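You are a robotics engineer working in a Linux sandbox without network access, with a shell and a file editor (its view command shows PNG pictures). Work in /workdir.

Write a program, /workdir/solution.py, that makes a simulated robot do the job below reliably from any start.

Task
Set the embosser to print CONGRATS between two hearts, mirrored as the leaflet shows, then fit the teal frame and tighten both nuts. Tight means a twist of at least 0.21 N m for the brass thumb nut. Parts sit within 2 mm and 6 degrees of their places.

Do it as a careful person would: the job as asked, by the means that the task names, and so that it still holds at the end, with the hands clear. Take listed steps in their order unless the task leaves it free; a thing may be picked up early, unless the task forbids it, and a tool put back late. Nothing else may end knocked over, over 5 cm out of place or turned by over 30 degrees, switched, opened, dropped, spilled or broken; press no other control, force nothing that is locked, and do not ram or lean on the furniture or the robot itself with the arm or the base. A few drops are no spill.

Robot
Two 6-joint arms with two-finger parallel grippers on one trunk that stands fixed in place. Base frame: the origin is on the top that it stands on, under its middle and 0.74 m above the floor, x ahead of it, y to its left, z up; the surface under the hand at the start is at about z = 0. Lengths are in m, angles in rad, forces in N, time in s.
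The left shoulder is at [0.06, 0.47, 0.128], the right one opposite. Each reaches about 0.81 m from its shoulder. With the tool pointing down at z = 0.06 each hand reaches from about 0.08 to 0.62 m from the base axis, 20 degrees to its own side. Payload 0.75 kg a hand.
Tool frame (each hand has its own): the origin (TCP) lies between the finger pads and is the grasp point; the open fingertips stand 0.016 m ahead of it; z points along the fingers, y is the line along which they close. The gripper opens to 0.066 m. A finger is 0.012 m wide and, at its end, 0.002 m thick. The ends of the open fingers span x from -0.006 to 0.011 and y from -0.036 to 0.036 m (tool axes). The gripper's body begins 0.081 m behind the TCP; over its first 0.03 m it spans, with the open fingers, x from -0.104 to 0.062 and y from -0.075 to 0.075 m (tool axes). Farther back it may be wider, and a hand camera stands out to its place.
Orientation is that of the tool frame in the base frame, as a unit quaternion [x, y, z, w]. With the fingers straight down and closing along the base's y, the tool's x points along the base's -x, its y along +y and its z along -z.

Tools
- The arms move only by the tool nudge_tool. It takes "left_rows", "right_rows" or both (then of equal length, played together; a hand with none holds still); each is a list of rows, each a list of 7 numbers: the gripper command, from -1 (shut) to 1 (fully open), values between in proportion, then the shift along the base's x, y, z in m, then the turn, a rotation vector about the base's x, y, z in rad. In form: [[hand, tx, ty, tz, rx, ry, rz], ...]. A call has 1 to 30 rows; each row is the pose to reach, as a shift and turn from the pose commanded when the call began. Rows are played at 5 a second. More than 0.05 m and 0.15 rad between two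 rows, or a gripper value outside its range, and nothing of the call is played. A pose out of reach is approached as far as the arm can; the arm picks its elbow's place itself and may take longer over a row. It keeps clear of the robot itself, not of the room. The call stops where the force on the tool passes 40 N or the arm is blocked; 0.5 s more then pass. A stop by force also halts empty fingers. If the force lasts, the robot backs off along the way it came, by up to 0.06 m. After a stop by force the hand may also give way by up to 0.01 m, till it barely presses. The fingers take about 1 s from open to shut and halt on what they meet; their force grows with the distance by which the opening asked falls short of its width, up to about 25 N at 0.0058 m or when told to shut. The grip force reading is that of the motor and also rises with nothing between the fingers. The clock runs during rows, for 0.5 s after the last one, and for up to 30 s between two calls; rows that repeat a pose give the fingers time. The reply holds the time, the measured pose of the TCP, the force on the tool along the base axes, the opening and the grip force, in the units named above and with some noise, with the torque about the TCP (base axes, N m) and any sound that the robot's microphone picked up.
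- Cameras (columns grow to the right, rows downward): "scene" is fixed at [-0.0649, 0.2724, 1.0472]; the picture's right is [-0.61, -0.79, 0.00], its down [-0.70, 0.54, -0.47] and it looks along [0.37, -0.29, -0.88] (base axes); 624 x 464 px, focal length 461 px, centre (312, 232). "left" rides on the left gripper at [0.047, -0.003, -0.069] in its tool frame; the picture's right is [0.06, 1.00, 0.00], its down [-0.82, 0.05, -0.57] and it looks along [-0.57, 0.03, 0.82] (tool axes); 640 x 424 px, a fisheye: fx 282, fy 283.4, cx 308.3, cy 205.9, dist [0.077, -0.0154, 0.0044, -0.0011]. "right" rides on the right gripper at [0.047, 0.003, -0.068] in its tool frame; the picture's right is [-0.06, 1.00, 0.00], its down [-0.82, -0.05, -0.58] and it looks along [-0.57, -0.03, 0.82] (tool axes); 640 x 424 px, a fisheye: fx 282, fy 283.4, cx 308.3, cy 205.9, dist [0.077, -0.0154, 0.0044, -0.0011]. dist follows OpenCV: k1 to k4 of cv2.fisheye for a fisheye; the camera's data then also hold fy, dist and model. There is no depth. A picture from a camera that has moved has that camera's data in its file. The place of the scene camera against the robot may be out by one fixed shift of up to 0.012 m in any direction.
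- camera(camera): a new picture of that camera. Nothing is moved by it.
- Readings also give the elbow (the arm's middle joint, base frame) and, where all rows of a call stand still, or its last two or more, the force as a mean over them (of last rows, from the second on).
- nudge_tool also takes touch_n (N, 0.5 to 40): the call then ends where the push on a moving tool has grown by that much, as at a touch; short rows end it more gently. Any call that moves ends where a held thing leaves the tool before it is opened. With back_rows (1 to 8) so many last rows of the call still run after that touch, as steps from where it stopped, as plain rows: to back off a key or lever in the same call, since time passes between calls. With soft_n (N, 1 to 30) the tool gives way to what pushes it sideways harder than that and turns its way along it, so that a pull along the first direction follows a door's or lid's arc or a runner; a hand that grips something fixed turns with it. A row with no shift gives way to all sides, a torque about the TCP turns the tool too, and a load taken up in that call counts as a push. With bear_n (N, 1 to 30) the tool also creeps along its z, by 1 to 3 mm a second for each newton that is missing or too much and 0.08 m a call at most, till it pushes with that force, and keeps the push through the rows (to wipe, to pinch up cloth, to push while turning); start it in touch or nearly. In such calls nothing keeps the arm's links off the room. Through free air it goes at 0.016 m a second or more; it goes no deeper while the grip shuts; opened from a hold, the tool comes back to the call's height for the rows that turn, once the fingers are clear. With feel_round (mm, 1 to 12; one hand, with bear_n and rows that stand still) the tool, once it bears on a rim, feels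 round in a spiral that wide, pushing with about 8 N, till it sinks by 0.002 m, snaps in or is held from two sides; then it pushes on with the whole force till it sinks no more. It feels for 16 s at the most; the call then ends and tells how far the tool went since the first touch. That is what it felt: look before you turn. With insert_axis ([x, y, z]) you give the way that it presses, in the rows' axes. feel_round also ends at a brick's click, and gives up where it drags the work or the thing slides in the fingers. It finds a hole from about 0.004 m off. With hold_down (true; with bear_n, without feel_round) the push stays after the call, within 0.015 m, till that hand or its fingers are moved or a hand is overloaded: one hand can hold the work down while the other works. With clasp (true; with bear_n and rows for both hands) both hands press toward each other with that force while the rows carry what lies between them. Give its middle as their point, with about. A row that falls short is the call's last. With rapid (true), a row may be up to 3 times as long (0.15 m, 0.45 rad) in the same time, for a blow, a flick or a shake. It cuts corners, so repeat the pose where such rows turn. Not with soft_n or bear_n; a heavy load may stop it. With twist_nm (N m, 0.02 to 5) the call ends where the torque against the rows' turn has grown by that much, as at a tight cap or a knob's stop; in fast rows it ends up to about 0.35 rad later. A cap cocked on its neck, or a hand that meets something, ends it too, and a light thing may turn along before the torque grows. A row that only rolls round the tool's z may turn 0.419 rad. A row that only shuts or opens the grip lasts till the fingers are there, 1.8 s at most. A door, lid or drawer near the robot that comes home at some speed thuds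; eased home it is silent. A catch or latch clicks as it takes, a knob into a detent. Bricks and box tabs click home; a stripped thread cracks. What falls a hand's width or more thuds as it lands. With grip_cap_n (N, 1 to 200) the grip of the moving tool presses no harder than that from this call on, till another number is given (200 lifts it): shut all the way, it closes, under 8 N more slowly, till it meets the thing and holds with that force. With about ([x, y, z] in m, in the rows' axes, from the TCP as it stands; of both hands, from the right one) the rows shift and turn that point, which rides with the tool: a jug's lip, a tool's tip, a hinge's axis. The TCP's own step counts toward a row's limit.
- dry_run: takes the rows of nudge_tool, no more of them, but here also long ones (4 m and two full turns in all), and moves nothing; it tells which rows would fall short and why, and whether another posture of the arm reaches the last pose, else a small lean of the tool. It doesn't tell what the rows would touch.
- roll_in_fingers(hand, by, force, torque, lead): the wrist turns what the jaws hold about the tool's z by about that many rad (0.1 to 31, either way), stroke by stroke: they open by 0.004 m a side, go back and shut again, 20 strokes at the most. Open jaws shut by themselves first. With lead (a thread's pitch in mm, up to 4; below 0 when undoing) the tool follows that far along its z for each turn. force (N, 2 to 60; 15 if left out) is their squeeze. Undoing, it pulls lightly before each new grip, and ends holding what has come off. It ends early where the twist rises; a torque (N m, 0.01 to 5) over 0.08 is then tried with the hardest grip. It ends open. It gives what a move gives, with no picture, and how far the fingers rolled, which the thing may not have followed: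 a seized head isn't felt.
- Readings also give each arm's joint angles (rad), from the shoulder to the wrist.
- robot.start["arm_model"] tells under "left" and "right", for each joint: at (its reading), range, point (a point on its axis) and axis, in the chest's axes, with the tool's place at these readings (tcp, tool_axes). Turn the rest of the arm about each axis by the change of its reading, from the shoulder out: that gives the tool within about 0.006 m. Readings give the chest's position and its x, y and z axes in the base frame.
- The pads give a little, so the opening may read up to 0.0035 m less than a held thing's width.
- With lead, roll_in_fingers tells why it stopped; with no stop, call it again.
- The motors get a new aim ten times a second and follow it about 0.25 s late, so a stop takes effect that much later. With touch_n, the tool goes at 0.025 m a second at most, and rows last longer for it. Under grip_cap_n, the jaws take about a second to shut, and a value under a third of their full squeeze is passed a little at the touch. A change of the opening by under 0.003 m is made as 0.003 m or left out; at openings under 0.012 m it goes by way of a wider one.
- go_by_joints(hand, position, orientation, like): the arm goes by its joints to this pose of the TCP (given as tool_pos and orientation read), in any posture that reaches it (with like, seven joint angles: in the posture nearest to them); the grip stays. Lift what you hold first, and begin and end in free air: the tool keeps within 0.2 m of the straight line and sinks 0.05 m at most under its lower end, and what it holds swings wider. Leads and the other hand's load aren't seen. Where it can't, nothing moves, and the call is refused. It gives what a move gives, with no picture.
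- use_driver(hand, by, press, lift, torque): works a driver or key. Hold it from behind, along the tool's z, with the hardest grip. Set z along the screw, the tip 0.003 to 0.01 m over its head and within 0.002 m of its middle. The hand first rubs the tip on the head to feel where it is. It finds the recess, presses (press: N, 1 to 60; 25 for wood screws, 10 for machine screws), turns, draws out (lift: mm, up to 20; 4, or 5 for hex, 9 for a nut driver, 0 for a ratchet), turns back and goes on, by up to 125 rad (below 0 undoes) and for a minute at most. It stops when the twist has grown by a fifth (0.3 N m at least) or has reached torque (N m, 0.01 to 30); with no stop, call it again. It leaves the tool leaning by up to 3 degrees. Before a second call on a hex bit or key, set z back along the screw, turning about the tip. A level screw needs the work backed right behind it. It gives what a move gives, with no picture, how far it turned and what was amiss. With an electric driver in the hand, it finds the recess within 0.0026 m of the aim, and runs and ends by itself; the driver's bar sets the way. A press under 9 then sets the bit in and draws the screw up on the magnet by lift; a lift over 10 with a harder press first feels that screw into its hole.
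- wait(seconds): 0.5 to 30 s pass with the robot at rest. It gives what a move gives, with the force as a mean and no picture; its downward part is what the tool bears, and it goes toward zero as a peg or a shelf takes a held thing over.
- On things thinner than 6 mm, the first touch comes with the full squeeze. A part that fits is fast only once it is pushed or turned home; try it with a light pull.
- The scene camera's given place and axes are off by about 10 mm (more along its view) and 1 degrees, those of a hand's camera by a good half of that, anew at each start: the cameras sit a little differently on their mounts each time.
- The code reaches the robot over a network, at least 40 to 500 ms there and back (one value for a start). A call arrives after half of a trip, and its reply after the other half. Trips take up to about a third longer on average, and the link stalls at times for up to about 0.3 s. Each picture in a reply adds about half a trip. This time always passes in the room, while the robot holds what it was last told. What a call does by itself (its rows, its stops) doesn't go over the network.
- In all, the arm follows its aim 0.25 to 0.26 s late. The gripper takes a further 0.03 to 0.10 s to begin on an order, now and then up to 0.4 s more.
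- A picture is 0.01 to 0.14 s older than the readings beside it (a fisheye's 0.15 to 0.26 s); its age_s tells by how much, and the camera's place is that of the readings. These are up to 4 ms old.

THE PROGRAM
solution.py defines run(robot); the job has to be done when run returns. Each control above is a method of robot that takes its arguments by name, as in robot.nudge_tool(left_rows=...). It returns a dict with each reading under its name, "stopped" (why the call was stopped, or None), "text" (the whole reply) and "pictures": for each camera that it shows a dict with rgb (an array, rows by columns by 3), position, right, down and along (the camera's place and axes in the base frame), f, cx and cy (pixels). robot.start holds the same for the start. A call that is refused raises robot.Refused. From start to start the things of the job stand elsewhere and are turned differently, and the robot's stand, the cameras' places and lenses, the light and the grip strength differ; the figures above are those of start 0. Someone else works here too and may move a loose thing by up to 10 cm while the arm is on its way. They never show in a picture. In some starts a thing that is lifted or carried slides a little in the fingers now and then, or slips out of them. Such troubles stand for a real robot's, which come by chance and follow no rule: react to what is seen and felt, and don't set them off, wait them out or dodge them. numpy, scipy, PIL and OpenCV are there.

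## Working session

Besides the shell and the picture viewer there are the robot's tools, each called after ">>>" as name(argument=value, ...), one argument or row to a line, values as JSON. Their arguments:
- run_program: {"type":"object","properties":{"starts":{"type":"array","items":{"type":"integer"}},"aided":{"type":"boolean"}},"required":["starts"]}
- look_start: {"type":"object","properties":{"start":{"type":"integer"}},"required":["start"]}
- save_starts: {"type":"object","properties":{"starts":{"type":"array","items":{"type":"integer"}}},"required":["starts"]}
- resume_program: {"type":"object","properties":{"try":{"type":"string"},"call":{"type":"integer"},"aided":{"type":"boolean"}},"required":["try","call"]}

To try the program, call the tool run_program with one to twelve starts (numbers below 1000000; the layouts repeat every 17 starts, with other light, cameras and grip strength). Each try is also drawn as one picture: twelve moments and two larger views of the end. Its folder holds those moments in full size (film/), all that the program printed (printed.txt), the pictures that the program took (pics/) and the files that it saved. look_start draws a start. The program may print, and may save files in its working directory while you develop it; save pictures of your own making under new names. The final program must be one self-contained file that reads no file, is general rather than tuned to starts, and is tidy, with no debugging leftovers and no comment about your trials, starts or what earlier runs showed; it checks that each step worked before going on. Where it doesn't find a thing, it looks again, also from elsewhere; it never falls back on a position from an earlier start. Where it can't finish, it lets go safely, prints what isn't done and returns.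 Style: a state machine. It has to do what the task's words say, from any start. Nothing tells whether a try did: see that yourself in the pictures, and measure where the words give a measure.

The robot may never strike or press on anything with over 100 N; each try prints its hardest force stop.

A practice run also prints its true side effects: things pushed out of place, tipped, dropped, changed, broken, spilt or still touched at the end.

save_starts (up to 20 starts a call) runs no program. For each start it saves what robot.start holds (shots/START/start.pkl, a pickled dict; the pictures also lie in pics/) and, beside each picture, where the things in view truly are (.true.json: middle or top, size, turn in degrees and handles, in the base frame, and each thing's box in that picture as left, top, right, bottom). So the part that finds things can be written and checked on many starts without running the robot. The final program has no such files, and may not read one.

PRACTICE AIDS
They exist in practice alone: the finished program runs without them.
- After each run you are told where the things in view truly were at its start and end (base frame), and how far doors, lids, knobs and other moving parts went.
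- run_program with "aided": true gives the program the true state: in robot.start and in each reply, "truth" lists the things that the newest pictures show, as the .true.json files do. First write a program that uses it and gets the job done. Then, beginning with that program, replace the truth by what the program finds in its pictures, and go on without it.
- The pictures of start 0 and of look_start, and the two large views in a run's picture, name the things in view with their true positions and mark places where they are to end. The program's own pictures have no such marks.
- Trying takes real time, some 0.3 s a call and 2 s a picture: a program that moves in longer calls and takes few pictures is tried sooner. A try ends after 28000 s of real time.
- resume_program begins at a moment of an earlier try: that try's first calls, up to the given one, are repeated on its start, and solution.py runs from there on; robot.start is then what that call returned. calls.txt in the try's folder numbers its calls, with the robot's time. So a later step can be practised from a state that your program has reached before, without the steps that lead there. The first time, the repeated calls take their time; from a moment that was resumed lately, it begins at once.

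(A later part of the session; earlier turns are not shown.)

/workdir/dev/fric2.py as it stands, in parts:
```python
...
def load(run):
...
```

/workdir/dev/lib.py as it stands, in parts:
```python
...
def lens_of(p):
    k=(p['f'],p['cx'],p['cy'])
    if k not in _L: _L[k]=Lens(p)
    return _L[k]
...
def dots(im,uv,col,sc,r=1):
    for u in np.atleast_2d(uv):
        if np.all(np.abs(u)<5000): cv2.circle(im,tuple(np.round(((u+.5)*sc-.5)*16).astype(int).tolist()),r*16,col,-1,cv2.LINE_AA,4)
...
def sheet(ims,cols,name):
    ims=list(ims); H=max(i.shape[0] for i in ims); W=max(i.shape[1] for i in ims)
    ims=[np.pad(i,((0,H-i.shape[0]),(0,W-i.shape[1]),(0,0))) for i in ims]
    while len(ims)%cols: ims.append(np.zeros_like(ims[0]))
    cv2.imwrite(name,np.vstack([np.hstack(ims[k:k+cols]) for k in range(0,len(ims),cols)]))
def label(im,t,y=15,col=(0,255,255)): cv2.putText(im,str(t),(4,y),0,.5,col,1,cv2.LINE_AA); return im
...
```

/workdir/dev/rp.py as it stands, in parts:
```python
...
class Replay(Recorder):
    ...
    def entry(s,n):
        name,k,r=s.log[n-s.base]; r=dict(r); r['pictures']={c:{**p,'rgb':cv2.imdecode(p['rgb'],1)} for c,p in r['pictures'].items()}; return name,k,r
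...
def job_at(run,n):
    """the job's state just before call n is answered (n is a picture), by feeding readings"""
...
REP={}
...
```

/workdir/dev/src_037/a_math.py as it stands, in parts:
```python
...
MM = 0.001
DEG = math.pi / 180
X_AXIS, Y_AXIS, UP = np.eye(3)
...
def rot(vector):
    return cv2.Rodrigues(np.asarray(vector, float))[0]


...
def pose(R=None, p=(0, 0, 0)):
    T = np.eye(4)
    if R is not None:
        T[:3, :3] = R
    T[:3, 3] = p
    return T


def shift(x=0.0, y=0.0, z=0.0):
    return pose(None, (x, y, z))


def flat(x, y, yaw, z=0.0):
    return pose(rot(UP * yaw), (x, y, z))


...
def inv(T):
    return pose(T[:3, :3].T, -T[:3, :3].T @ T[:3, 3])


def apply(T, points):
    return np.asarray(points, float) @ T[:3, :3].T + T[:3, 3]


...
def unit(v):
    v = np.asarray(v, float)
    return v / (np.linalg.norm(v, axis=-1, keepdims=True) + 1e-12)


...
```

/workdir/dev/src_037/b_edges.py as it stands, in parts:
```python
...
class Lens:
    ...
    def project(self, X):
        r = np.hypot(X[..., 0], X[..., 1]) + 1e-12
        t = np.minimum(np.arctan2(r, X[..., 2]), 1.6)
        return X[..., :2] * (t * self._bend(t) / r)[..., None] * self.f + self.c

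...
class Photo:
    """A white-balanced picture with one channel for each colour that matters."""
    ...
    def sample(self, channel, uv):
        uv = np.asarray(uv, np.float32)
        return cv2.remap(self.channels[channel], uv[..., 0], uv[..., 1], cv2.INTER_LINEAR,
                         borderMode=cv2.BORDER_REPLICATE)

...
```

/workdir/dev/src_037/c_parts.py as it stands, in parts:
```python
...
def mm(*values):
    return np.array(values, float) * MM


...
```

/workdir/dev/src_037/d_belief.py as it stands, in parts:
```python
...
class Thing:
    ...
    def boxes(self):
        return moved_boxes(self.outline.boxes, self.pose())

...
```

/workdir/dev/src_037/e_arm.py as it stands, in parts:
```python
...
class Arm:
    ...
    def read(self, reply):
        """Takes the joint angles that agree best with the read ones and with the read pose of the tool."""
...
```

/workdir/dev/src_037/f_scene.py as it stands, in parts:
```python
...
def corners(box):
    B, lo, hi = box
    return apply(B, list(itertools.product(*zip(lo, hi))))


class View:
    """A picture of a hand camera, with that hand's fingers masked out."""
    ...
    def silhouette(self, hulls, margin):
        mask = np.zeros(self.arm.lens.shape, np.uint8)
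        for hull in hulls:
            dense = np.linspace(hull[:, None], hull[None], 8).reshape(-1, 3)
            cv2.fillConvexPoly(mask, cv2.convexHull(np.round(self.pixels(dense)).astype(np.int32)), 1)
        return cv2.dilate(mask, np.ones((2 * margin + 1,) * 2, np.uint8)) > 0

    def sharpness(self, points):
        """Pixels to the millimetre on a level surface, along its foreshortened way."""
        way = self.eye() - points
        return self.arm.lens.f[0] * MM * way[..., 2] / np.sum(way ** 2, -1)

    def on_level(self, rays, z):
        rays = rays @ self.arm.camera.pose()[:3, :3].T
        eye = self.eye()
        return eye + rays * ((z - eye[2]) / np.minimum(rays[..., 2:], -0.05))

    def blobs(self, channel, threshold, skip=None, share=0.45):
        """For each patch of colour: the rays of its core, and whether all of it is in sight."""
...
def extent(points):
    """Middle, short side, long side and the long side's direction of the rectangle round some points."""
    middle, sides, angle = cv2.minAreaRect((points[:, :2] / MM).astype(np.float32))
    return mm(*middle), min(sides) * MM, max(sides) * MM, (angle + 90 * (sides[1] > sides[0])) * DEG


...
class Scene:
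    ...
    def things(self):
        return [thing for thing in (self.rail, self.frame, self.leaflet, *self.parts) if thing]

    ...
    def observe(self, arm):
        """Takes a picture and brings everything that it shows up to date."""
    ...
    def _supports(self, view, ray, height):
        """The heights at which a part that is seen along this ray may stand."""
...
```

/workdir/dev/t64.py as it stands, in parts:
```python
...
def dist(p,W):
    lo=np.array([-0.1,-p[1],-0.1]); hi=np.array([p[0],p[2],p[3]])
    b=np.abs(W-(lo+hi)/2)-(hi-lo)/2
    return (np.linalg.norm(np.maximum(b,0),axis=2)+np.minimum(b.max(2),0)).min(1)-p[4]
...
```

```bash
cd /workdir; grep -l "DROP" runs/*/trace.txt; grep -h -A6 "DROP.* nut" runs/*/trace.txt | grep -E "DROP|TRUE" | cut -c1-220 | head -30
```

```text
runs/025_start12/trace.txt
runs/025_start14/trace.txt
runs/025_start5/trace.txt
runs/025_start8/trace.txt
DROP 245 nut lean [ 332.6 -405.3   74.4]
   TRUE []
   TRUE []
   TRUE []
DROP 260 nut edge [440.5 106.2  42.4]
   TRUE [('brass thumb nut', [0.44, 0.107, 0.009], 105.0, 0)]
   TRUE [('brass thumb nut', [0.44, 0.107, 0.009], 105.0, 0)]
   TRUE [('brass thumb nut', [0.44, 0.107, 0.009], 105.0, 0)]
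DROP 244 nut lean [ 392.5 -395.6   73.5]
   TRUE []
   TRUE []
   TRUE []
DROP 263 nut edge [284.1  98.3  42.8]
   TRUE [('brass thumb nut', [0.286, 0.093, 0.009], 140.0, 0)]
   TRUE [('brass thumb nut', [0.286, 0.093, 0.009], 140.0, 0)]
   TRUE [('brass thumb nut', [0.286, 0.093, 0.009], 140.0, 0)]
DROP 228 nut lean [ 468.1 -393.7   74.1]
   TRUE []
   TRUE []
   TRUE []
DROP 261 nut edge [ 382.8 -333.3   53.4]
   TRUE [('heart tile', [0.347, -0.307, 0.027], -88.0, 0), ('brass thumb nut', [0.424, -0.33, 0.016], -100.0, 135)]
   TRUE [('heart tile', [0.347, -0.307, 0.027], -88.0, 0), ('brass thumb nut', [0.424, -0.33, 0.016], -100.0, 135)]
   TRUE [('heart tile', [0.347, -0.307, 0.027], -88.0, 0), ('brass thumb nut', [0.424, -0.33, 0.016], -100.0, 135)]
DROP 237 nut lean [ 411.8 -401.8   75.2]
   TRUE [('brass thumb nut', [0.41, -0.397, 0.012], 39.0, 46)]
   TRUE [('brass thumb nut', [0.41, -0.397, 0.012], 39.0, 46)]
   TRUE [('brass thumb nut', [0.41, -0.397, 0.012], 39.0, 46)]
DROP 253 nut edge [320.6  99.2  43. ]
   TRUE []
```

```bash
cd /workdir; cat > dev/t70.py <<'E'
exec(open('/workdir/dev/rp.py').read().split("if __name__")[0])
# crops round brass blobs in given pictures
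items=[('036_start101',n) for n in (326,335,346,366,368,379,382)]+[('037_start109',n) for n in (318,321,337,342,345,350)]+[('037_start113',n) for n in (333,337,339)]
ims=[]
for run,n in items:
    job,R,arm=job_at(run,n); rgb=R.entry(n)[2]['pictures'][arm.side]['rgb']; v=View(arm,rgb)
    val=cv2.GaussianBlur(v.photo.channels['yellow or glare'],(0,0),.8)
    _,lab,st,cen=cv2.connectedComponentsWithStats(((val>.42)&v.photo.clear).astype(np.uint8))
    ks=[k for k in range(1,len(st)) if 300<st[k,4]<15000]
    for k in sorted(ks,key=lambda k:-st[k,4])[:1]:
        h=int(max(st[k,2:4])*.7); c=tuple(map(float,cen[k]))
        a=cv2.resize(cv2.getRectSubPix(rgb[:,:,::-1].copy(),(2*h,2*h),c),(200,200),interpolation=cv2.INTER_CUBIC)
        b=cv2.resize(cv2.getRectSubPix(val,(2*h,2*h),c),(200,200),interpolation=cv2.INTER_CUBIC)
        b=cv2.cvtColor((b.clip(0,1.3)/1.3*255).astype(np.uint8),cv2.COLOR_GRAY2BGR)
        ims.append(label(np.hstack([a,b]),f'{run[-3:]} {n} {2*h}px'))
sheet(ims,4,'/workdir/dev/a.png')
E
python3 dev/t70.py
```

```text
(no output)
```

View /workdir/dev/a.png

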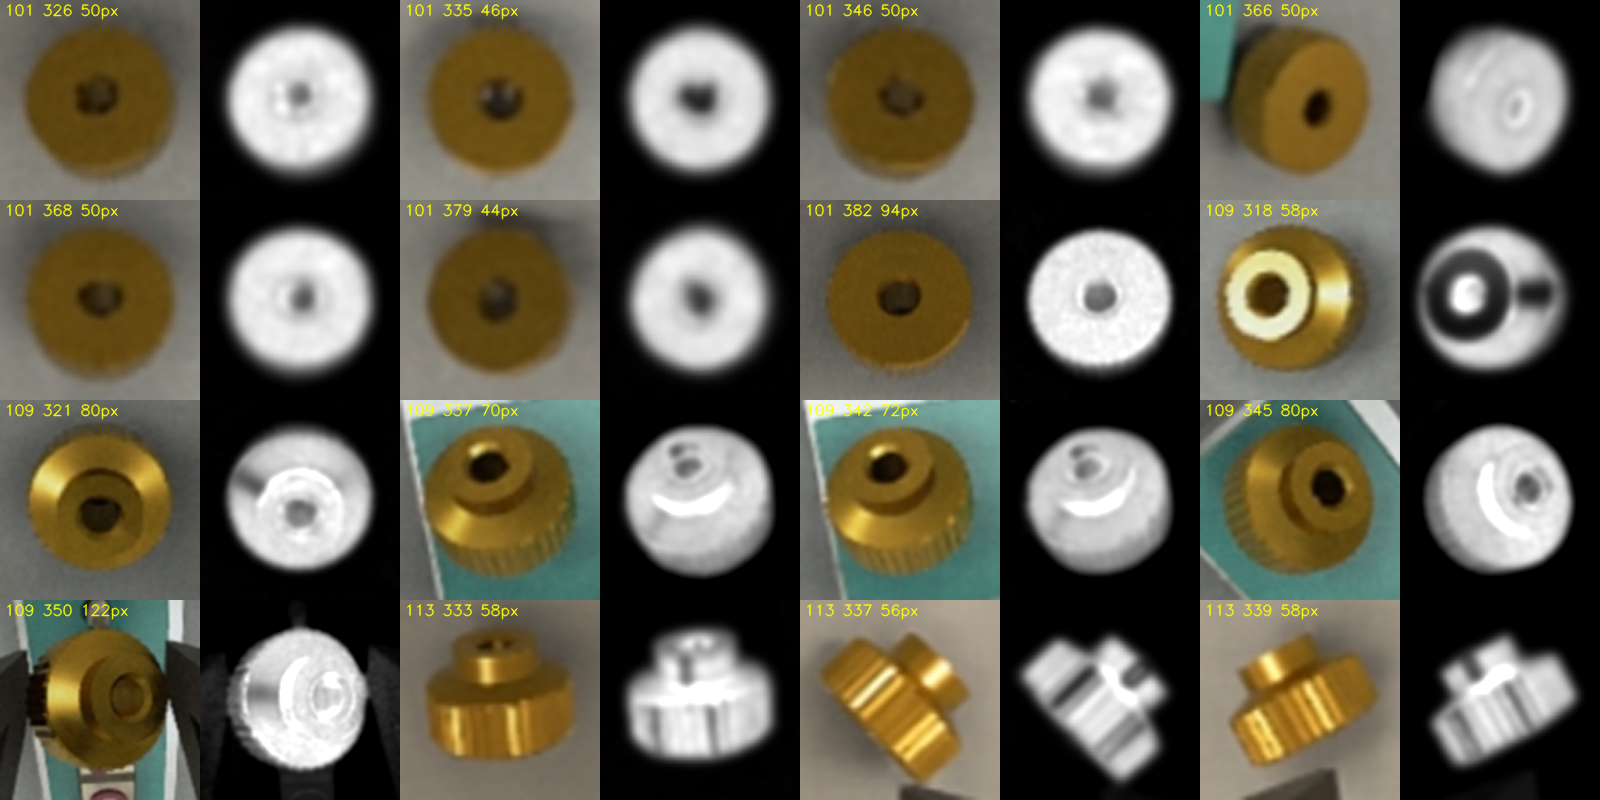

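```bash
cd /workdir; cat > dev/t71.py <<'E'
exec(open('/workdir/dev/rp.py').read().split("if __name__")[0])
# collects pictures (with camera poses) that show loose nuts
out=[]
for spec in sys.argv[2:]:
    run,a,b=spec.split(':'); R=REP.setdefault(run,Replay(run))
    for n in range(int(a),min(int(b),len(R.log)-1)+1):
        if R.log[n][0]!='camera': continue
        try: job,_,arm=job_at(run,n); v=job.scene.observe(arm)
        except Exception as e: print('ERR',run,n,repr(e)[:60]); continue
        sc=job.scene
        if not sc.rail: continue
        skip = v.silhouette([corners(box) for thing in sc.things() if thing.carrier or thing is sc.leaflet for box in thing.boxes() if thing is not sc.frame or thing.carrier is v.arm], 2)
        for rays,whole in v.blobs("yellow or glare",0.42,skip):
            pts=v.on_level(rays,.012); _,w,l,_=extent(pts)
            if whole and .016<w and l<.06 and v.sharpness(pts.mean(0))>.6:
                out.append(dict(run=run,n=n,rays=rays,cam=arm.camera.pose(),pic={k:x for k,x in R.start['pictures'][arm.side].items() if k!='rgb'},png=R.log[n][2]['pictures'][arm.side]['rgb'],zs=sc._supports(v,rays.mean(0),.012),at=pts.mean(0),sharp=v.sharpness(pts.mean(0))))
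    del REP[run]
pickle.dump(out,open(sys.argv[1],'wb')); print(len(out))
E
(python3 dev/t71.py dev/nutsA.pkl 036_start101:320:384 037_start109:310:366 037_start113:325:400 039_start62:40:400 > /tmp/a.txt 2>&1 &
python3 dev/t71.py dev/nutsB.pkl $(for s in 102 103 104 105 106 107 108 110 111 112; do echo 037_start$s:5:45 037_start$s:285:325; done) > /tmp/b.txt 2>&1; wait); tail -3 /tmp/a.txt /tmp/b.txt
```

```text
tail: option used in invalid context -- 3
```

```bash
cd /workdir; tail -n 3 /tmp/a.txt; tail -n 3 /tmp/b.txt; cat > dev/t72.py <<'E'
exec(open('/workdir/dev/lib.py').read())
D=pickle.load(open('dev/nutsA.pkl','rb'))
ims=[]
for i,d in enumerate(D):
    rgb=cv2.imdecode(d['png'],1); L=lens_of({**d['pic'],'rgb':rgb}); uv=L.project(d['rays']); c=(uv.min(0)+uv.max(0))/2; h=int((uv.max(0)-uv.min(0)).max()*.7)
    ims.append(label(label(cv2.resize(cv2.getRectSubPix(rgb[:,:,::-1].copy(),(2*h,2*h),tuple(map(float,c))),(100,100),interpolation=cv2.INTER_CUBIC),f"{i}"),f"{d['run'][-3:]} {d['n']}",97))
sheet(ims,14,'dev/a.png'); print(len(D))
E
python3 dev/t72.py
```

```text
46
100
46
```

View /workdir/dev/a.png

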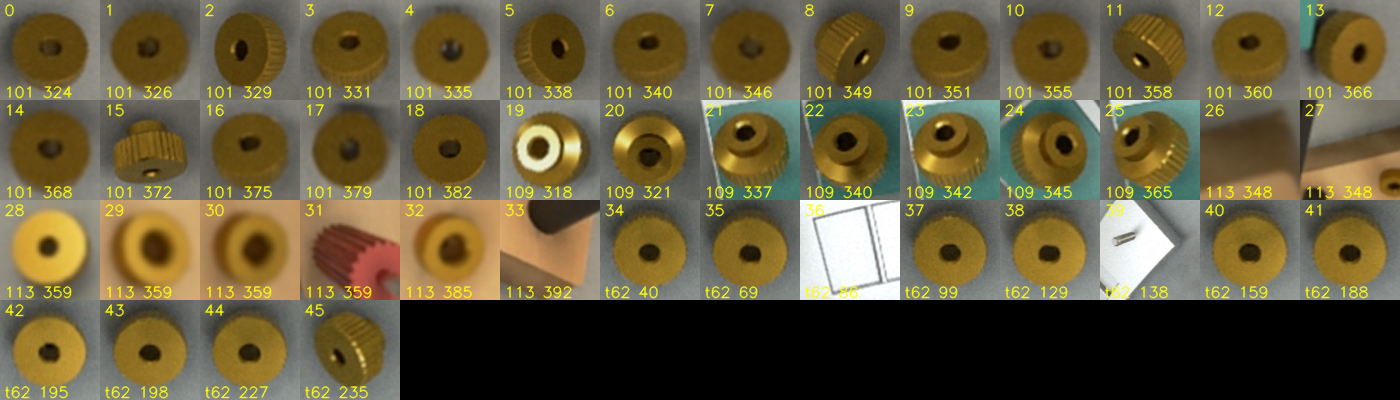

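```bash
cd /workdir; python3 dev/rp.py 037_start113 1 None 2 -333 -335 -337 -339; sed -n 290,300p runs/037_start113/trace.txt | cut -c1-160; tail -n 5 runs/037_start113/printed.txt | cut -c1-200
```

```text
321 t=724 approach the right nut right
   pic 324 right  parts E[P][n]n
324 t=736 grasp the right nut right
   opening 0.0267
328 t=746 choose the right nut right
328 t=746 carry the right nut right
   STOP stopped in row 14 (right hand): the held thing left the tool; the commanded pose is now the measured
329 t=750 recover the right nut right
   pic 333 right  parts En[P]
333 t=756 choose the right nut right
333 t=756 search the right nut right
CARRY: stopped in row 14 (right hand): the held thing left the tool; the commanded pose is now the measured one
not done: the right nut
not done: the left nut
not found: nut
errors [array([ 2.1, -0.2,  0.1, -4.3, -2.1,  0.5]), array([ 0.6,  0.4, -0.7, -2.4,  0.5,  2.4])] clock 1157.7
```

View /workdir/dev/a.png

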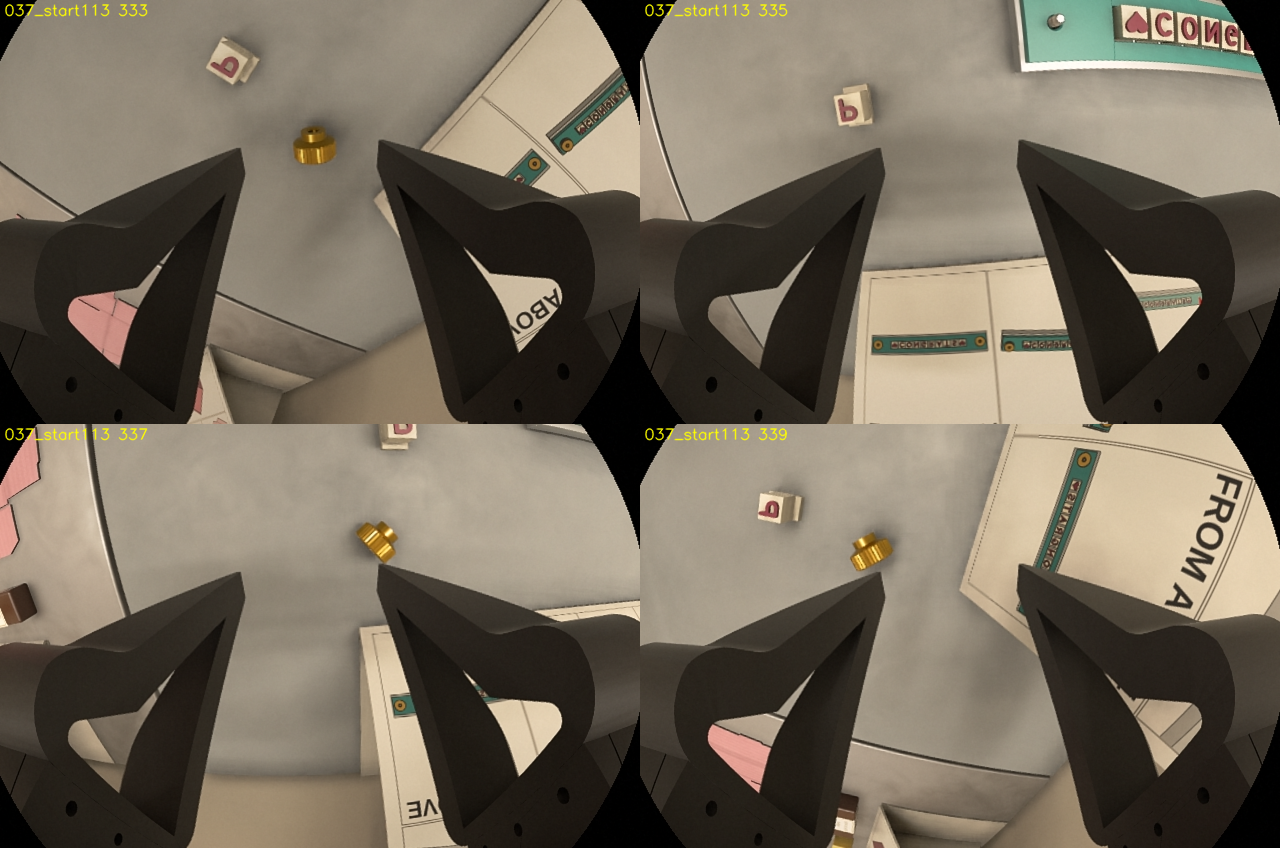

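```bash
cd /workdir; cat > dev/t73.py <<'E'
exec(open('/workdir/dev/rp.py').read().split("if __name__")[0])
D=pickle.load(open('dev/nutsA.pkl','rb'))
run='037_start113'; R=REP.setdefault(run,Replay(run))
for n in (333,337,339):
    job,_,arm=job_at(run,n); v=job.scene.observe(arm); v.photo.clear=arm.lens.inside.copy()
    for rays,whole in v.blobs("yellow or glare",0.42):
        pts=v.on_level(rays,.012); _,w,l,_=extent(pts)
        if .012<w and l<.05 and abs(pts.mean(0)[2]-.012)<.001 and len(rays)>500 and len(rays)<2000:
            print(n,pts.mean(0),w,l,len(rays))
            D.append(dict(run=run,n=n,rays=rays,cam=arm.camera.pose(),pic={k:x for k,x in R.start['pictures'][arm.side].items() if k!='rgb'},png=R.log[n][2]['pictures'][arm.side]['rgb'],zs=[0.],at=pts.mean(0),sharp=v.sharpness(pts.mean(0))))
pickle.dump(D,open('dev/nutsA.pkl','wb'))
E
python3 dev/t73.py
cat > dev/t74.py <<'E'
exec(open('/workdir/dev/lib.py').read())
from scipy.optimize import least_squares
D=pickle.load(open('dev/nutsA.pkl','rb')); DB=pickle.load(open('dev/nutsB.pkl','rb'))
ang=np.arange(24)*15*DEG; RING=np.stack([np.cos(ang),np.sin(ang),0*ang],1)
def rims(p): return np.vstack([r*MM*RING+z*MM*UP for r,z in p])
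def supp(dirs,E):  # directions in base axes, E: frame
    x=dirs@E; return ((x[...,:2]/x[...,2:])@RING[:,:2].T).max(-2)
def prep(d):
    r=d['rays']@d['cam'][:3,:3].T; m=unit(r.mean(0)); e1=unit(np.cross(m,X_AXIS)); E=np.stack([e1,np.cross(m,e1),m],1)
    return E,supp(r,E)+0.4/d['pic']['f'],d['cam'][:3,3]
def res(d,prof,x):
    E,h,eye=d['P']; T=flat(x[0],x[1],x[2],x[4])@pose(rot(Y_AXIS*x[3]))@shift(z=-12*MM)
    return (h-supp(apply(T,rims(prof))-eye,E))*np.linalg.norm(T[:3,3]-eye)/MM
S=[(i,46) for i in (2,3,5,8,11,13,15,45)]+[(i,90) for i in range(46,len(D))]+[(i,180) for i in (19,20)]+[(i,0) for i in (34,35,37)]
prof=[(13.85,17.7),(13.9,8),(7.3,.2)]
X=[]
for i,t in S:
    d=D[i]; d['P']=prep(d); z={0:.012,46:.0135,90:.014,180:.006}[t]
    b=min((least_squares(lambda x:res(d,prof,[*x,t*DEG,z]),[*d['at'][:2],h],x_scale=[.001,.001,.1]) for h in np.arange(8)*.785),key=lambda r:r.cost)
    X.append([*b.x,t*DEG,z]); print(i,t,np.round(b.x*[1e3,1e3,57.3]),'rms %.2f mean %.2f'%(np.sqrt(np.mean(b.fun**2)),b.fun.mean()))
X=np.array(X)
def allres(p):
    prof=[(p[0],17.7),(p[1],p[2]),(p[3],p[4])]; Y=X.copy(); Y[:,:3]=p[6:].reshape(-1,3); Y[[t==46 for _,t in S],3]=p[5]*DEG
    return np.concatenate([res(D[i],prof,y) for (i,t),y in zip(S,Y)])
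r=least_squares(allres,np.r_[13.85,13.9,8,7.3,.2,46,X[:,:3].ravel()],x_scale=np.r_[[1]*6,[.001,.001,.1]*len(S)],max_nfev=25)
print(r.x[:6],np.sqrt((r.fun.reshape(len(S),-1)**2).mean(1)))
E
python3 dev/t74.py
```

```text
333 [ 0.5 -0.4  0. ] 0.026180957794189455 0.0272723388671875 1147
337 [ 0.5 -0.4  0. ] 0.018804346084594727 0.028792194366455078 865
339 [ 0.5 -0.4  0. ] 0.019141048431396485 0.029283781051635743 898
2 46 [ 489. -298.  193.] rms 0.51 mean -0.44
3 46 [ 488. -298.   86.] rms 0.71 mean -0.35
5 46 [ 489. -298.  176.] rms 0.46 mean -0.35
8 46 [ 489. -297.  186.] rms 0.30 mean -0.22
11 46 [ 489. -298.  187.] rms 0.29 mean -0.11
13 46 [430.  27. 260.] rms 0.41 mean -0.28
15 46 [ 490. -298.  186.] rms 0.55 mean -0.51
45 46 [ 515. -423.  347.] rms 0.34 mean -0.25
46 90 [ 497. -360.  314.] rms 0.57 mean -0.49
47 90 [ 496. -359.  312.] rms 0.56 mean -0.44
48 90 [ 496. -360.  312.] rms 0.61 mean -0.49
19 180 [ 339. -393.  186.] rms 0.68 mean -0.61
20 180 [ 340. -392.  143.] rms 0.52 mean -0.37
34 0 [ 508. -412.   51.] rms 0.64 mean -0.56
35 0 [ 507. -413.  275.] rms 0.64 mean -0.55
37 0 [ 506. -415.  140.] rms 0.58 mean -0.49
[13.415 13.769 10.051  7.434  0.943 41.64 ] [0.122 0.52  0.141 0.195 0.266 0.312 0.269 0.179 0.274 0.337 0.372 0.195 0.278 0.255 0.255 0.251]
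```

```bash
cd /workdir; sed -i 's/(2,3,5,8,11,13,15,45)/(2,5,6,8,11,15,45)/; s/=p\[5\]\*DEG/=46*DEG/; s/prof=\[(p\[0\],17.7)/prof=[(p[0],p[5])/; s/7.3,.2,46,/7.3,.2,17.7,/' dev/t74.py; python3 dev/t74.py | tail -n 2
```

```text
37 0 [ 506. -415.  140.] rms 0.58 mean -0.49
[13.3   13.682  9.643  7.334  1.174 18.24 ] [0.113 0.143 0.574 0.212 0.305 0.209 0.206 0.267 0.313 0.362 0.237 0.31  0.315 0.318 0.3  ]
```

```bash
cd /workdir; cat > dev/t75.py <<'E'
exec(open('/workdir/dev/lib.py').read())
D=sum((pickle.load(open(f,'rb')) for f in sys.argv[1:]),[])
ang=np.arange(24)*15*DEG; RING=np.stack([np.cos(ang),np.sin(ang),0*ang],1)
RIMS=np.vstack([r*RING+z*UP for r,z in mm((13.9,17.8),(13.9,8.4),(7.4,0))])
def lying(t):
    T=pose(rot(Y_AXIS*t))@shift(z=-12*MM); return shift(z=-apply(T,RIMS)[:,2].min())@T
TILTS=(0,46,90,180,25,68,112,135,158)
HY=[(t,h) for t in TILTS for h in (range(0,360,10) if 0<t<180 else [0])]
P=np.array([flat(0,0,h*DEG)@lying(t*DEG) for t,h in HY]); TT=np.array([t for t,_ in HY])
def many(P,pts): return np.einsum('hij,...j->h...i',P[:,:3,:3],pts)+P[:,:3,3].reshape(-1,*[1]*(pts.ndim-1),3)
def classify(d,z):
    rgb=cv2.imdecode(d['png'],1); L=lens_of({**d['pic'],'rgb':rgb}); ph=d.get('ph') or Photo(rgb,L); d['ph']=ph; cam=d['cam']; eye=cam[:3,3]
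    r=d['rays']@cam[:3,:3].T; m=unit(r.mean(0)); e1=unit(np.cross(m,X_AXIS)); E=np.stack([e1,np.cross(m,e1),m],1)
    def supp(v): x=v@E; return ((x[...,:2]/x[...,2:])@RING[:,:2].T).max(-2)
    Q=P.copy(); mid=many(P,12*MM*UP); dist=(z+mid[:,2]-eye[2])/m[2]; Q[:,:3,3]+=eye+dist[:,None]*m-mid
    miss=(supp(r)-supp(many(Q,RIMS)-eye))*dist[:,None]+0.55*MM
    off=miss@RING[:,:2]/12; miss-=off@RING[:,:2].T
    sh=off@E[:,:2].T; sh-=m*sh[:,2:]/m[2]; Q[:,:3,3]+=sh
    mean=miss.mean(1); rms=np.sqrt(miss.var(1)+0.3*mean**2)/MM
    facing=-Q[:,:3,2]@m
    rings=mm(2.2,5.3)[:,None,None]*RING
    pts=np.where((facing>0)[:,None,None,None],many(Q,rings+17.7*MM*UP),many(Q,rings))
    uv=L.project(apply(inv(cam),pts)).reshape(len(Q),48,2)
    val=(ph.sample('brass',uv)+ph.sample('light',uv)).reshape(-1,2,24)
    con=np.percentile(val[:,1]-val[:,0],30,axis=1)
    return Q,rms,con,facing,mean/MM
if __name__=='__main__':
  for i,d in enumerate(D):
    z=d['zs'][-1] if d['n'] in(337,340,342,345,365) and '109' in d['run'] else 0
    Q,rms,con,facing,mean=classify(d,z)
    rel=np.where(np.abs(facing)>.45,np.clip(con/max(con.max(),.3),-.3,1),.6)
    cost=rms+.6*(1-rel)+.2*~np.isin(TT,(0,46,90,180))
    best=[min(np.flatnonzero(TT==t),key=lambda k:cost[k]) for t in TILTS]; best.sort(key=lambda k:cost[k])
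    print(i,d['run'][-3:],d['n'],'%.1f'%d['sharp'],' | '.join('%d/%d c%.2f r%.2f b%.2f'%(*HY[k],cost[k],rms[k],con[k]) for k in best[:2]),'| up %.2f'%cost[0],'m%.2f'%mean[best[0]])
E
python3 dev/t75.py dev/nutsA.pkl
```

```text
0 101 324 1.2 46/210 c0.57 r0.44 b0.30 | 25/210 c0.70 r0.35 b0.28 | up 0.94 m-0.70
1 101 326 1.1 25/170 c0.54 r0.33 b0.49 | 46/180 c0.58 r0.53 b0.45 | up 0.96 m-0.54
2 101 329 2.1 46/180 c0.17 r0.17 b0.88 | 158/340 c0.87 r0.44 b0.55 | up 0.94 m-0.19
3 101 331 1.4 46/190 c0.32 r0.31 b0.51 | 158/0 c0.47 r0.26 b0.51 | up 1.01 m-0.49
4 101 335 0.9 46/190 c0.58 r0.40 b0.38 | 25/200 c0.77 r0.46 b0.44 | up 0.87 m-0.68
5 101 338 2.1 46/190 c0.15 r0.15 b0.93 | 158/30 c0.79 r0.43 b0.68 | up 0.89 m-0.12
6 101 340 1.4 46/190 c0.27 r0.27 b0.73 | 158/10 c0.52 r0.24 b0.64 | up 1.00 m-0.40
7 101 346 1.1 46/220 c0.54 r0.50 b0.32 | 25/200 c0.54 r0.34 b0.34 | up 0.95 m-0.83
8 101 349 2.1 46/180 c0.26 r0.26 b0.64 | 90/170 c0.79 r0.55 b-0.07 | up 1.70 m0.10
9 101 351 1.4 46/180 c0.34 r0.34 b0.77 | 158/0 c0.53 r0.25 b0.67 | up 1.03 m-0.52
10 101 355 1.1 25/200 c0.61 r0.35 b0.47 | 158/10 c0.71 r0.24 b0.28 | up 0.93 m-0.55
11 101 358 2.1 46/190 c0.27 r0.27 b0.60 | 90/200 c0.85 r0.61 b-0.13 | up 1.68 m0.19
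12 101 360 1.4 46/190 c0.30 r0.30 b0.69 | 158/0 c0.48 r0.23 b0.64 | up 0.99 m-0.45
13 101 366 0.8 0/0 c0.32 r0.32 b0.98 | 158/80 c0.78 r0.32 b0.56 | up 0.32 m-0.08
14 101 368 1.1 25/200 c0.59 r0.38 b0.51 | 46/220 c0.68 r0.53 b0.39 | up 0.94 m-0.54
15 101 372 2.1 46/190 c0.54 r0.30 b0.04 | 90/190 c0.77 r0.53 b-0.40 | up 2.13 m-0.28
16 101 375 1.4 46/180 c0.28 r0.28 b0.65 | 158/0 c0.45 r0.21 b0.61 | up 0.95 m-0.45
17 101 379 0.8 46/170 c0.47 r0.36 b0.40 | 135/350 c0.63 r0.31 b0.39 | up 0.92 m-0.58
18 101 382 2.0 25/190 c0.42 r0.22 b0.66 | 46/180 c0.47 r0.38 b0.56 | up 0.90 m-0.12
19 109 318 1.3 180/0 c0.39 r0.39 b0.93 | 25/250 c0.75 r0.55 b0.93 | up 1.09 m-0.47
20 109 321 2.0 180/0 c0.54 r0.40 b0.54 | 0/0 c0.75 r0.64 b0.58 | up 0.75 m-0.07
21 109 337 1.5 180/0 c0.76 r0.22 b0.10 | 0/0 c1.06 r0.44 b-0.03 | up 1.06 m0.06
22 109 340 1.6 46/200 c0.76 r0.76 b1.06 | 68/200 c0.87 r0.66 b1.05 | up 1.46 m-1.24
23 109 342 1.5 180/0 c0.79 r0.23 b0.06 | 0/0 c1.04 r0.42 b-0.02 | up 1.04 m0.10
24 109 345 1.6 180/0 c0.79 r0.19 b-0.01 | 68/180 c1.01 r0.81 b0.95 | up 1.24 m-0.10
25 109 365 1.5 135/50 c0.78 r0.36 b0.19 | 158/110 c0.82 r0.29 b0.13 | up 1.14 m-0.59
26 113 348 0.8 135/260 c2.50 r2.06 b-0.00 | 46/40 c2.54 r2.30 b-0.00 | up 3.23 m-3.24
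27 113 348 0.8 46/70 c6.23 r5.99 b-0.03 | 135/260 c6.53 r6.09 b-0.01 | up 7.48 m4.78
28 113 359 1.0 0/0 c0.36 r0.36 b1.21 | 180/0 c0.65 r0.24 b0.39 | up 0.36 m-0.49
29 113 359 0.8 158/190 c1.27 r1.07 b0.77 | 0/0 c1.40 r1.34 b0.68 | up 1.40 m-1.91
30 113 359 0.8 158/160 c1.36 r1.16 b0.70 | 0/0 c1.48 r1.42 b0.63 | up 1.48 m-2.08
31 113 359 0.9 90/110 c3.75 r3.51 b-0.02 | 68/100 c3.92 r3.48 b0.01 | up 4.58 m4.64
32 113 385 1.1 158/0 c0.86 r0.66 b0.59 | 46/250 c0.99 r0.81 b0.42 | up 1.18 m-0.99
33 113 392 0.9 112/250 c2.74 r2.30 b-0.01 | 90/100 c2.77 r2.53 b-0.11 | up 3.35 m3.31
34 t62 40 2.1 0/0 c0.29 r0.29 b1.16 | 25/230 c0.42 r0.18 b1.09 | up 0.29 m-0.20
35 t62 69 2.0 0/0 c0.30 r0.30 b1.23 | 25/210 c0.54 r0.27 b1.08 | up 0.30 m-0.18
36 t62 86 2.0 90/100 c1.08 r0.84 b0.03 | 68/100 c1.53 r1.09 b-0.08 | up 2.82 m-0.68
37 t62 99 2.1 0/0 c0.28 r0.28 b1.13 | 25/250 c0.39 r0.18 b1.11 | up 0.28 m-0.14
38 t62 129 2.0 0/0 c0.30 r0.30 b1.26 | 25/230 c0.55 r0.20 b0.94 | up 0.30 m-0.16
39 t62 138 1.5 46/30 c6.00 r5.76 b-0.11 | 90/40 c6.11 r5.87 b-0.00 | up 6.85 m8.32
40 t62 159 2.1 0/0 c0.33 r0.31 b1.08 | 25/230 c0.39 r0.18 b1.10 | up 0.33 m-0.16
41 t62 188 2.0 0/0 c0.27 r0.27 b1.23 | 25/230 c0.50 r0.18 b0.99 | up 0.27 m-0.16
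42 t62 195 1.6 0/0 c0.32 r0.32 b1.28 | 25/230 c0.46 r0.20 b1.15 | up 0.32 m-0.19
43 t62 198 2.0 0/0 c0.23 r0.23 b1.23 | 25/230 c0.50 r0.15 b0.92 | up 0.23 m-0.12
44 t62 227 2.1 0/0 c0.31 r0.31 b1.09 | 25/230 c0.47 r0.20 b0.97 | up 0.31 m-0.16
45 t62 235 1.6 46/350 c0.21 r0.21 b0.60 | 90/0 c0.99 r0.75 b-0.22 | up 1.61 m0.01
46 113 333 1.3 90/310 c0.56 r0.32 b0.10 | 46/310 c0.69 r0.45 b-0.09 | up 1.83 m-0.30
47 113 337 1.4 90/310 c0.63 r0.39 b-0.05 | 68/310 c1.32 r0.88 b-0.19 | up 2.40 m-0.26
48 113 339 1.3 90/310 c0.69 r0.45 b-0.09 | 68/320 c1.09 r0.65 b-0.21 | up 2.52 m-0.33
```

```bash
cd /workdir; sed -i 's/\*dist\[:,None\]+0.55\*MM/*dist[:,None]+0.2*MM+1.0*dist[:,None]\/L.f[0]/; s/^TILTS=.*/TILTS=(0,46,90,180,68,112,135)/' dev/t75.py; python3 dev/t75.py dev/nutsB.pkl | awk '{print $1,$2,$3,$4,$5,$6,$7,$8,"|",$10,$11,$15,$16,$17}' | sort -k6,6 | awk 'NR%4==0 || $5!="0/0"'; python3 dev/t75.py dev/nutsA.pkl | awk '{print $1,$4,$5,$6,$8,"|",$10,$11,$16,$17}' | head -26 | paste - -
```

```text
50 106 30 0.8 0/0 c0.18 r0.18 b1.07 | 46/140 c0.80 up 0.18 m0.11
99 112 315 2.0 0/0 c0.19 r0.19 b1.46 | 46/70 c0.87 up 0.19 m-0.16
39 105 290 1.6 0/0 c0.22 r0.22 b1.70 | 46/270 c0.78 up 0.22 m0.31
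49 106 28 1.0 0/0 c0.24 r0.24 b1.31 | 46/170 c0.80 up 0.24 m0.11
13 103 24 0.9 0/0 c0.25 r0.25 b0.83 | 46/250 c0.76 up 0.25 m-0.12
36 105 26 0.9 0/0 c0.26 r0.26 b1.29 | 46/90 c0.79 up 0.26 m0.14
71 110 24 1.1 0/0 c0.28 r0.28 b1.34 | 46/180 c0.82 up 0.28 m-0.10
6 102 30 1.0 0/0 c0.29 r0.29 b1.09 | 46/200 c0.74 up 0.29 m-0.06
98 112 286 0.8 0/0 c0.30 r0.30 b0.80 | 68/90 c1.07 up 0.30 m0.23
79 111 24 1.1 0/0 c0.31 r0.31 b1.49 | 180/0 c0.82 up 0.31 m0.46
63 108 28 0.9 46/200 c0.32 r0.32 b0.62 | 0/0 c0.53 up 0.53 m-0.18
65 108 30 1.0 0/0 c0.34 r0.34 b1.16 | 46/170 c0.75 up 0.34 m0.30
8 102 307 0.9 0/0 c0.35 r0.35 b1.49 | 90/260 c0.92 up 0.35 m0.54
0 102 5 0.7 0/0 c0.37 r0.37 b0.79 | 46/30 c0.93 up 0.37 m0.35
14 103 28 1.0 46/210 c0.40 r0.35 b0.58 | 0/0 c0.41 up 0.41 m-0.18
40 106 5 0.7 0/0 c0.44 r0.44 b0.88 | 46/40 c0.89 up 0.44 m0.51
57 107 30 0.9 46/180 c0.45 r0.45 b0.68 | 0/0 c0.64 up 0.64 m-0.64
28 104 32 0.9 46/140 c0.47 r0.47 b0.56 | 180/0 c0.68 up 0.73 m-0.62
95 112 34 1.0 46/240 c0.49 r0.49 b0.73 | 0/0 c0.56 up 0.56 m-0.74
83 111 28 1.1 180/0 c0.56 r0.49 b0.75 | 0/0 c0.67 up 0.67 m-0.59
96 112 34 0.9 46/320 c0.57 r0.54 b0.65 | 0/0 c0.87 up 0.87 m-0.80
75 110 285 2.0 0/0 c0.68 r0.68 b1.08 | 46/340 c1.02 up 0.68 m-0.40
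73 110 28 0.8 0/0 c0.74 r0.74 b0.94 | 46/210 c1.07 up 0.74 m-1.30
26 104 30 0.9 46/210 c0.75 r0.60 b0.55 | 0/0 c0.85 up 0.85 m-0.90
34 105 26 0.9 46/180 c0.77 r0.73 b0.59 | 0/0 c1.09 up 1.09 m-0.90
18 103 311 1.9 90/320 c0.79 r0.55 b-0.01 | 68/330 c0.98 up 1.61 m-0.29
80 111 24 0.8 0/0 c0.82 r0.82 b0.61 | 46/330 c1.09 up 0.82 m-1.40
53 107 21 1.0 90/160 c1.00 r0.76 b-0.07 | 68/160 c1.45 up 2.49 m-0.93
45 106 15 0.8 46/240 c1.15 r1.07 b0.54 | 0/0 c1.27 up 1.27 m-1.53
4 102 24 1.1 46/240 c1.21 r1.21 b0.70 | 90/240 c1.40 up 1.54 m-2.01
41 106 5 1.1 90/290 c1.28 r1.04 b0.05 | 68/290 c1.46 up 2.65 m-0.04
12 103 24 1.1 90/270 c1.37 r1.13 b0.01 | 112/80 c1.52 up 2.69 m-0.11
3 102 15 0.7 46/90 c1.39 r1.15 b-0.01 | 68/90 c1.44 up 1.70 m-0.70
68 110 5 1.1 90/90 c1.47 r1.23 b0.01 | 68/290 c1.85 up 2.87 m-0.70
42 106 5 0.9 68/90 c1.53 r1.09 b-0.03 | 112/270 c1.65 up 2.93 m0.13
38 105 44 2.3 90/90 c1.57 r1.33 b-0.00 | 68/90 c1.86 up 2.65 m-1.16
25 104 30 1.0 46/20 c1.84 r1.72 b0.33 | 68/260 c1.88 up 1.98 m-2.92
29 104 32 0.9 68/0 c1.89 r1.45 b0.00 | 46/0 c2.08 up 3.28 m0.37
85 111 28 0.7 90/340 c1.99 r1.75 b-0.16 | 68/350 c2.19 up 3.57 m0.70
37 105 28 0.7 90/130 c2.01 r1.77 b0.01 | 112/120 c2.29 up 3.16 m-2.72
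51 106 42 1.3 46/210 c2.21 r1.97 b-0.12 | 68/200 c2.59 up 3.47 m-3.02
55 107 30 0.6 46/200 c2.43 r2.19 b-0.01 | 90/220 c2.50 up 3.23 m-3.79
81 111 28 0.7 90/330 c2.74 r2.50 b-0.08 | 68/350 c2.89 up 3.81 m3.13
72 110 24 0.6 68/350 c2.87 r2.43 b-0.00 | 90/160 c2.90 up 4.35 m2.21
9 103 5 1.0 46/260 c5.17 r4.93 b-0.00 | 90/260 c5.20 up 6.04 m6.87
47 106 24 0.6 90/10 c5.83 r5.59 b-0.04 | 46/350 c5.90 up 6.47 m9.63
94 112 34 0.7 112/230 c6.96 r6.66 b0.25 | 90/320 c7.12 up 7.55 m11.20
0 1.2 46/210 c0.30 b0.30 | 0/0 c0.79 0.79 m-0.33	1 1.1 46/180 c0.37 b0.45 | 0/0 c0.79 0.79 m-0.40
2 2.1 46/180 c0.14 b0.88 | 0/0 c0.92 0.92 m-0.10	3 1.4 46/190 c0.18 b0.51 | 0/0 c0.94 0.94 m-0.16
4 0.9 46/190 c0.28 b0.38 | 135/10 c0.62 0.73 m-0.20	5 2.1 46/190 c0.13 b0.93 | 0/0 c0.88 0.88 m-0.03
6 1.4 46/190 c0.16 b0.73 | 0/0 c0.96 0.96 m-0.07	7 1.1 46/220 c0.31 b0.32 | 0/0 c0.78 0.78 m-0.41
8 2.1 46/180 c0.27 b0.64 | 90/170 c0.81 1.69 m0.19	9 1.4 46/180 c0.21 b0.77 | 0/0 c0.96 0.96 m-0.19
10 1.1 46/210 c0.37 b0.34 | 0/0 c0.71 0.71 m-0.46	11 2.1 46/190 c0.29 b0.60 | 90/200 c0.87 1.66 m0.28
12 1.4 46/190 c0.18 b0.69 | 0/0 c0.94 0.94 m-0.12	13 0.8 0/0 c0.41 b0.98 | 46/270 c0.92 0.41 m0.47
14 1.1 46/220 c0.35 b0.39 | 0/0 c0.74 0.74 m-0.42	15 2.1 46/190 c0.52 b0.04 | 90/190 c0.75 2.10 m-0.18
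16 1.4 46/180 c0.15 b0.65 | 0/0 c0.90 0.90 m-0.13	17 0.8 46/170 c0.18 b0.40 | 135/350 c0.41 0.82 m-0.04
18 2.0 46/180 c0.37 b0.56 | 90/350 c0.88 0.90 m-0.15	19 1.3 180/0 c0.30 b0.93 | 0/0 c0.92 0.92 m-0.08
20 2.0 180/0 c0.45 b0.54 | 0/0 c0.58 0.58 m0.08	21 1.5 180/0 c0.80 b0.10 | 0/0 c0.97 0.97 m0.27
22 1.6 46/200 c0.70 b1.06 | 68/200 c0.84 1.41 m-1.12	23 1.5 180/0 c0.84 b0.06 | 0/0 c0.95 0.95 m0.31
24 1.6 180/0 c0.79 b-0.01 | 68/180 c1.00 1.17 m0.05	25 1.5 135/50 c0.69 b0.19 | 46/140 c0.93 1.07 m-0.41
```

```bash
cd /workdir; cat > dev/t76.py <<'E'
exec(open('/workdir/dev/t75.py').read().split("if __name__")[0].replace("sys.argv[1:]","sys.argv[1:2]"))
ims=[]
for i in map(int,sys.argv[2:]):
    d=D[i]; Q,rms,con,facing,mean=classify(d,0)
    rel=np.where(np.abs(facing)>.45,np.clip(con/max(con.max(),.3),-.3,1),.6); cost=rms+.6*(1-rel)+.2*~np.isin(TT,(0,46,90,180)); k=cost.argmin()
    rgb=cv2.imdecode(d['png'],1); L=lens_of({**d['pic'],'rgb':rgb}); uv=L.project(d['rays']); c=np.round((uv.min(0)+uv.max(0))/2).astype(int); h=int((uv.max(0)-uv.min(0)).max()*.9); sc=max(1,240//(2*h))
    im=big(rgb,sc); dots(im,L.project(apply(inv(d['cam'])@Q[k],np.vstack([RIMS,3.5*MM*RING[::2]+17.7*MM*UP*(facing[k]>0)]))),(0,255,0),sc)
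    im=cv2.resize(cv2.getRectSubPix(im,(2*h*sc,2*h*sc),tuple(map(float,c*sc))),(240,240))
    ims.append(label(label(im,f"{i} {HY[k]}"),np.round(d['at'][:2],2),235))
sheet(ims,6,'dev/a.png')
E
python3 dev/t76.py dev/nutsB.pkl 63 14 57 28 95 83 96 26 34 18 75 53; cp dev/a.png dev/b.png; python3 dev/t76.py dev/nutsA.pkl 19 20 18 15 46 47; python3 -c "
import cv2,numpy as np; cv2.imwrite('/workdir/dev/a.png',np.vstack([cv2.imread('/workdir/dev/b.png'),cv2.imread('/workdir/dev/a.png')]))"
```

```text
(no output)
```

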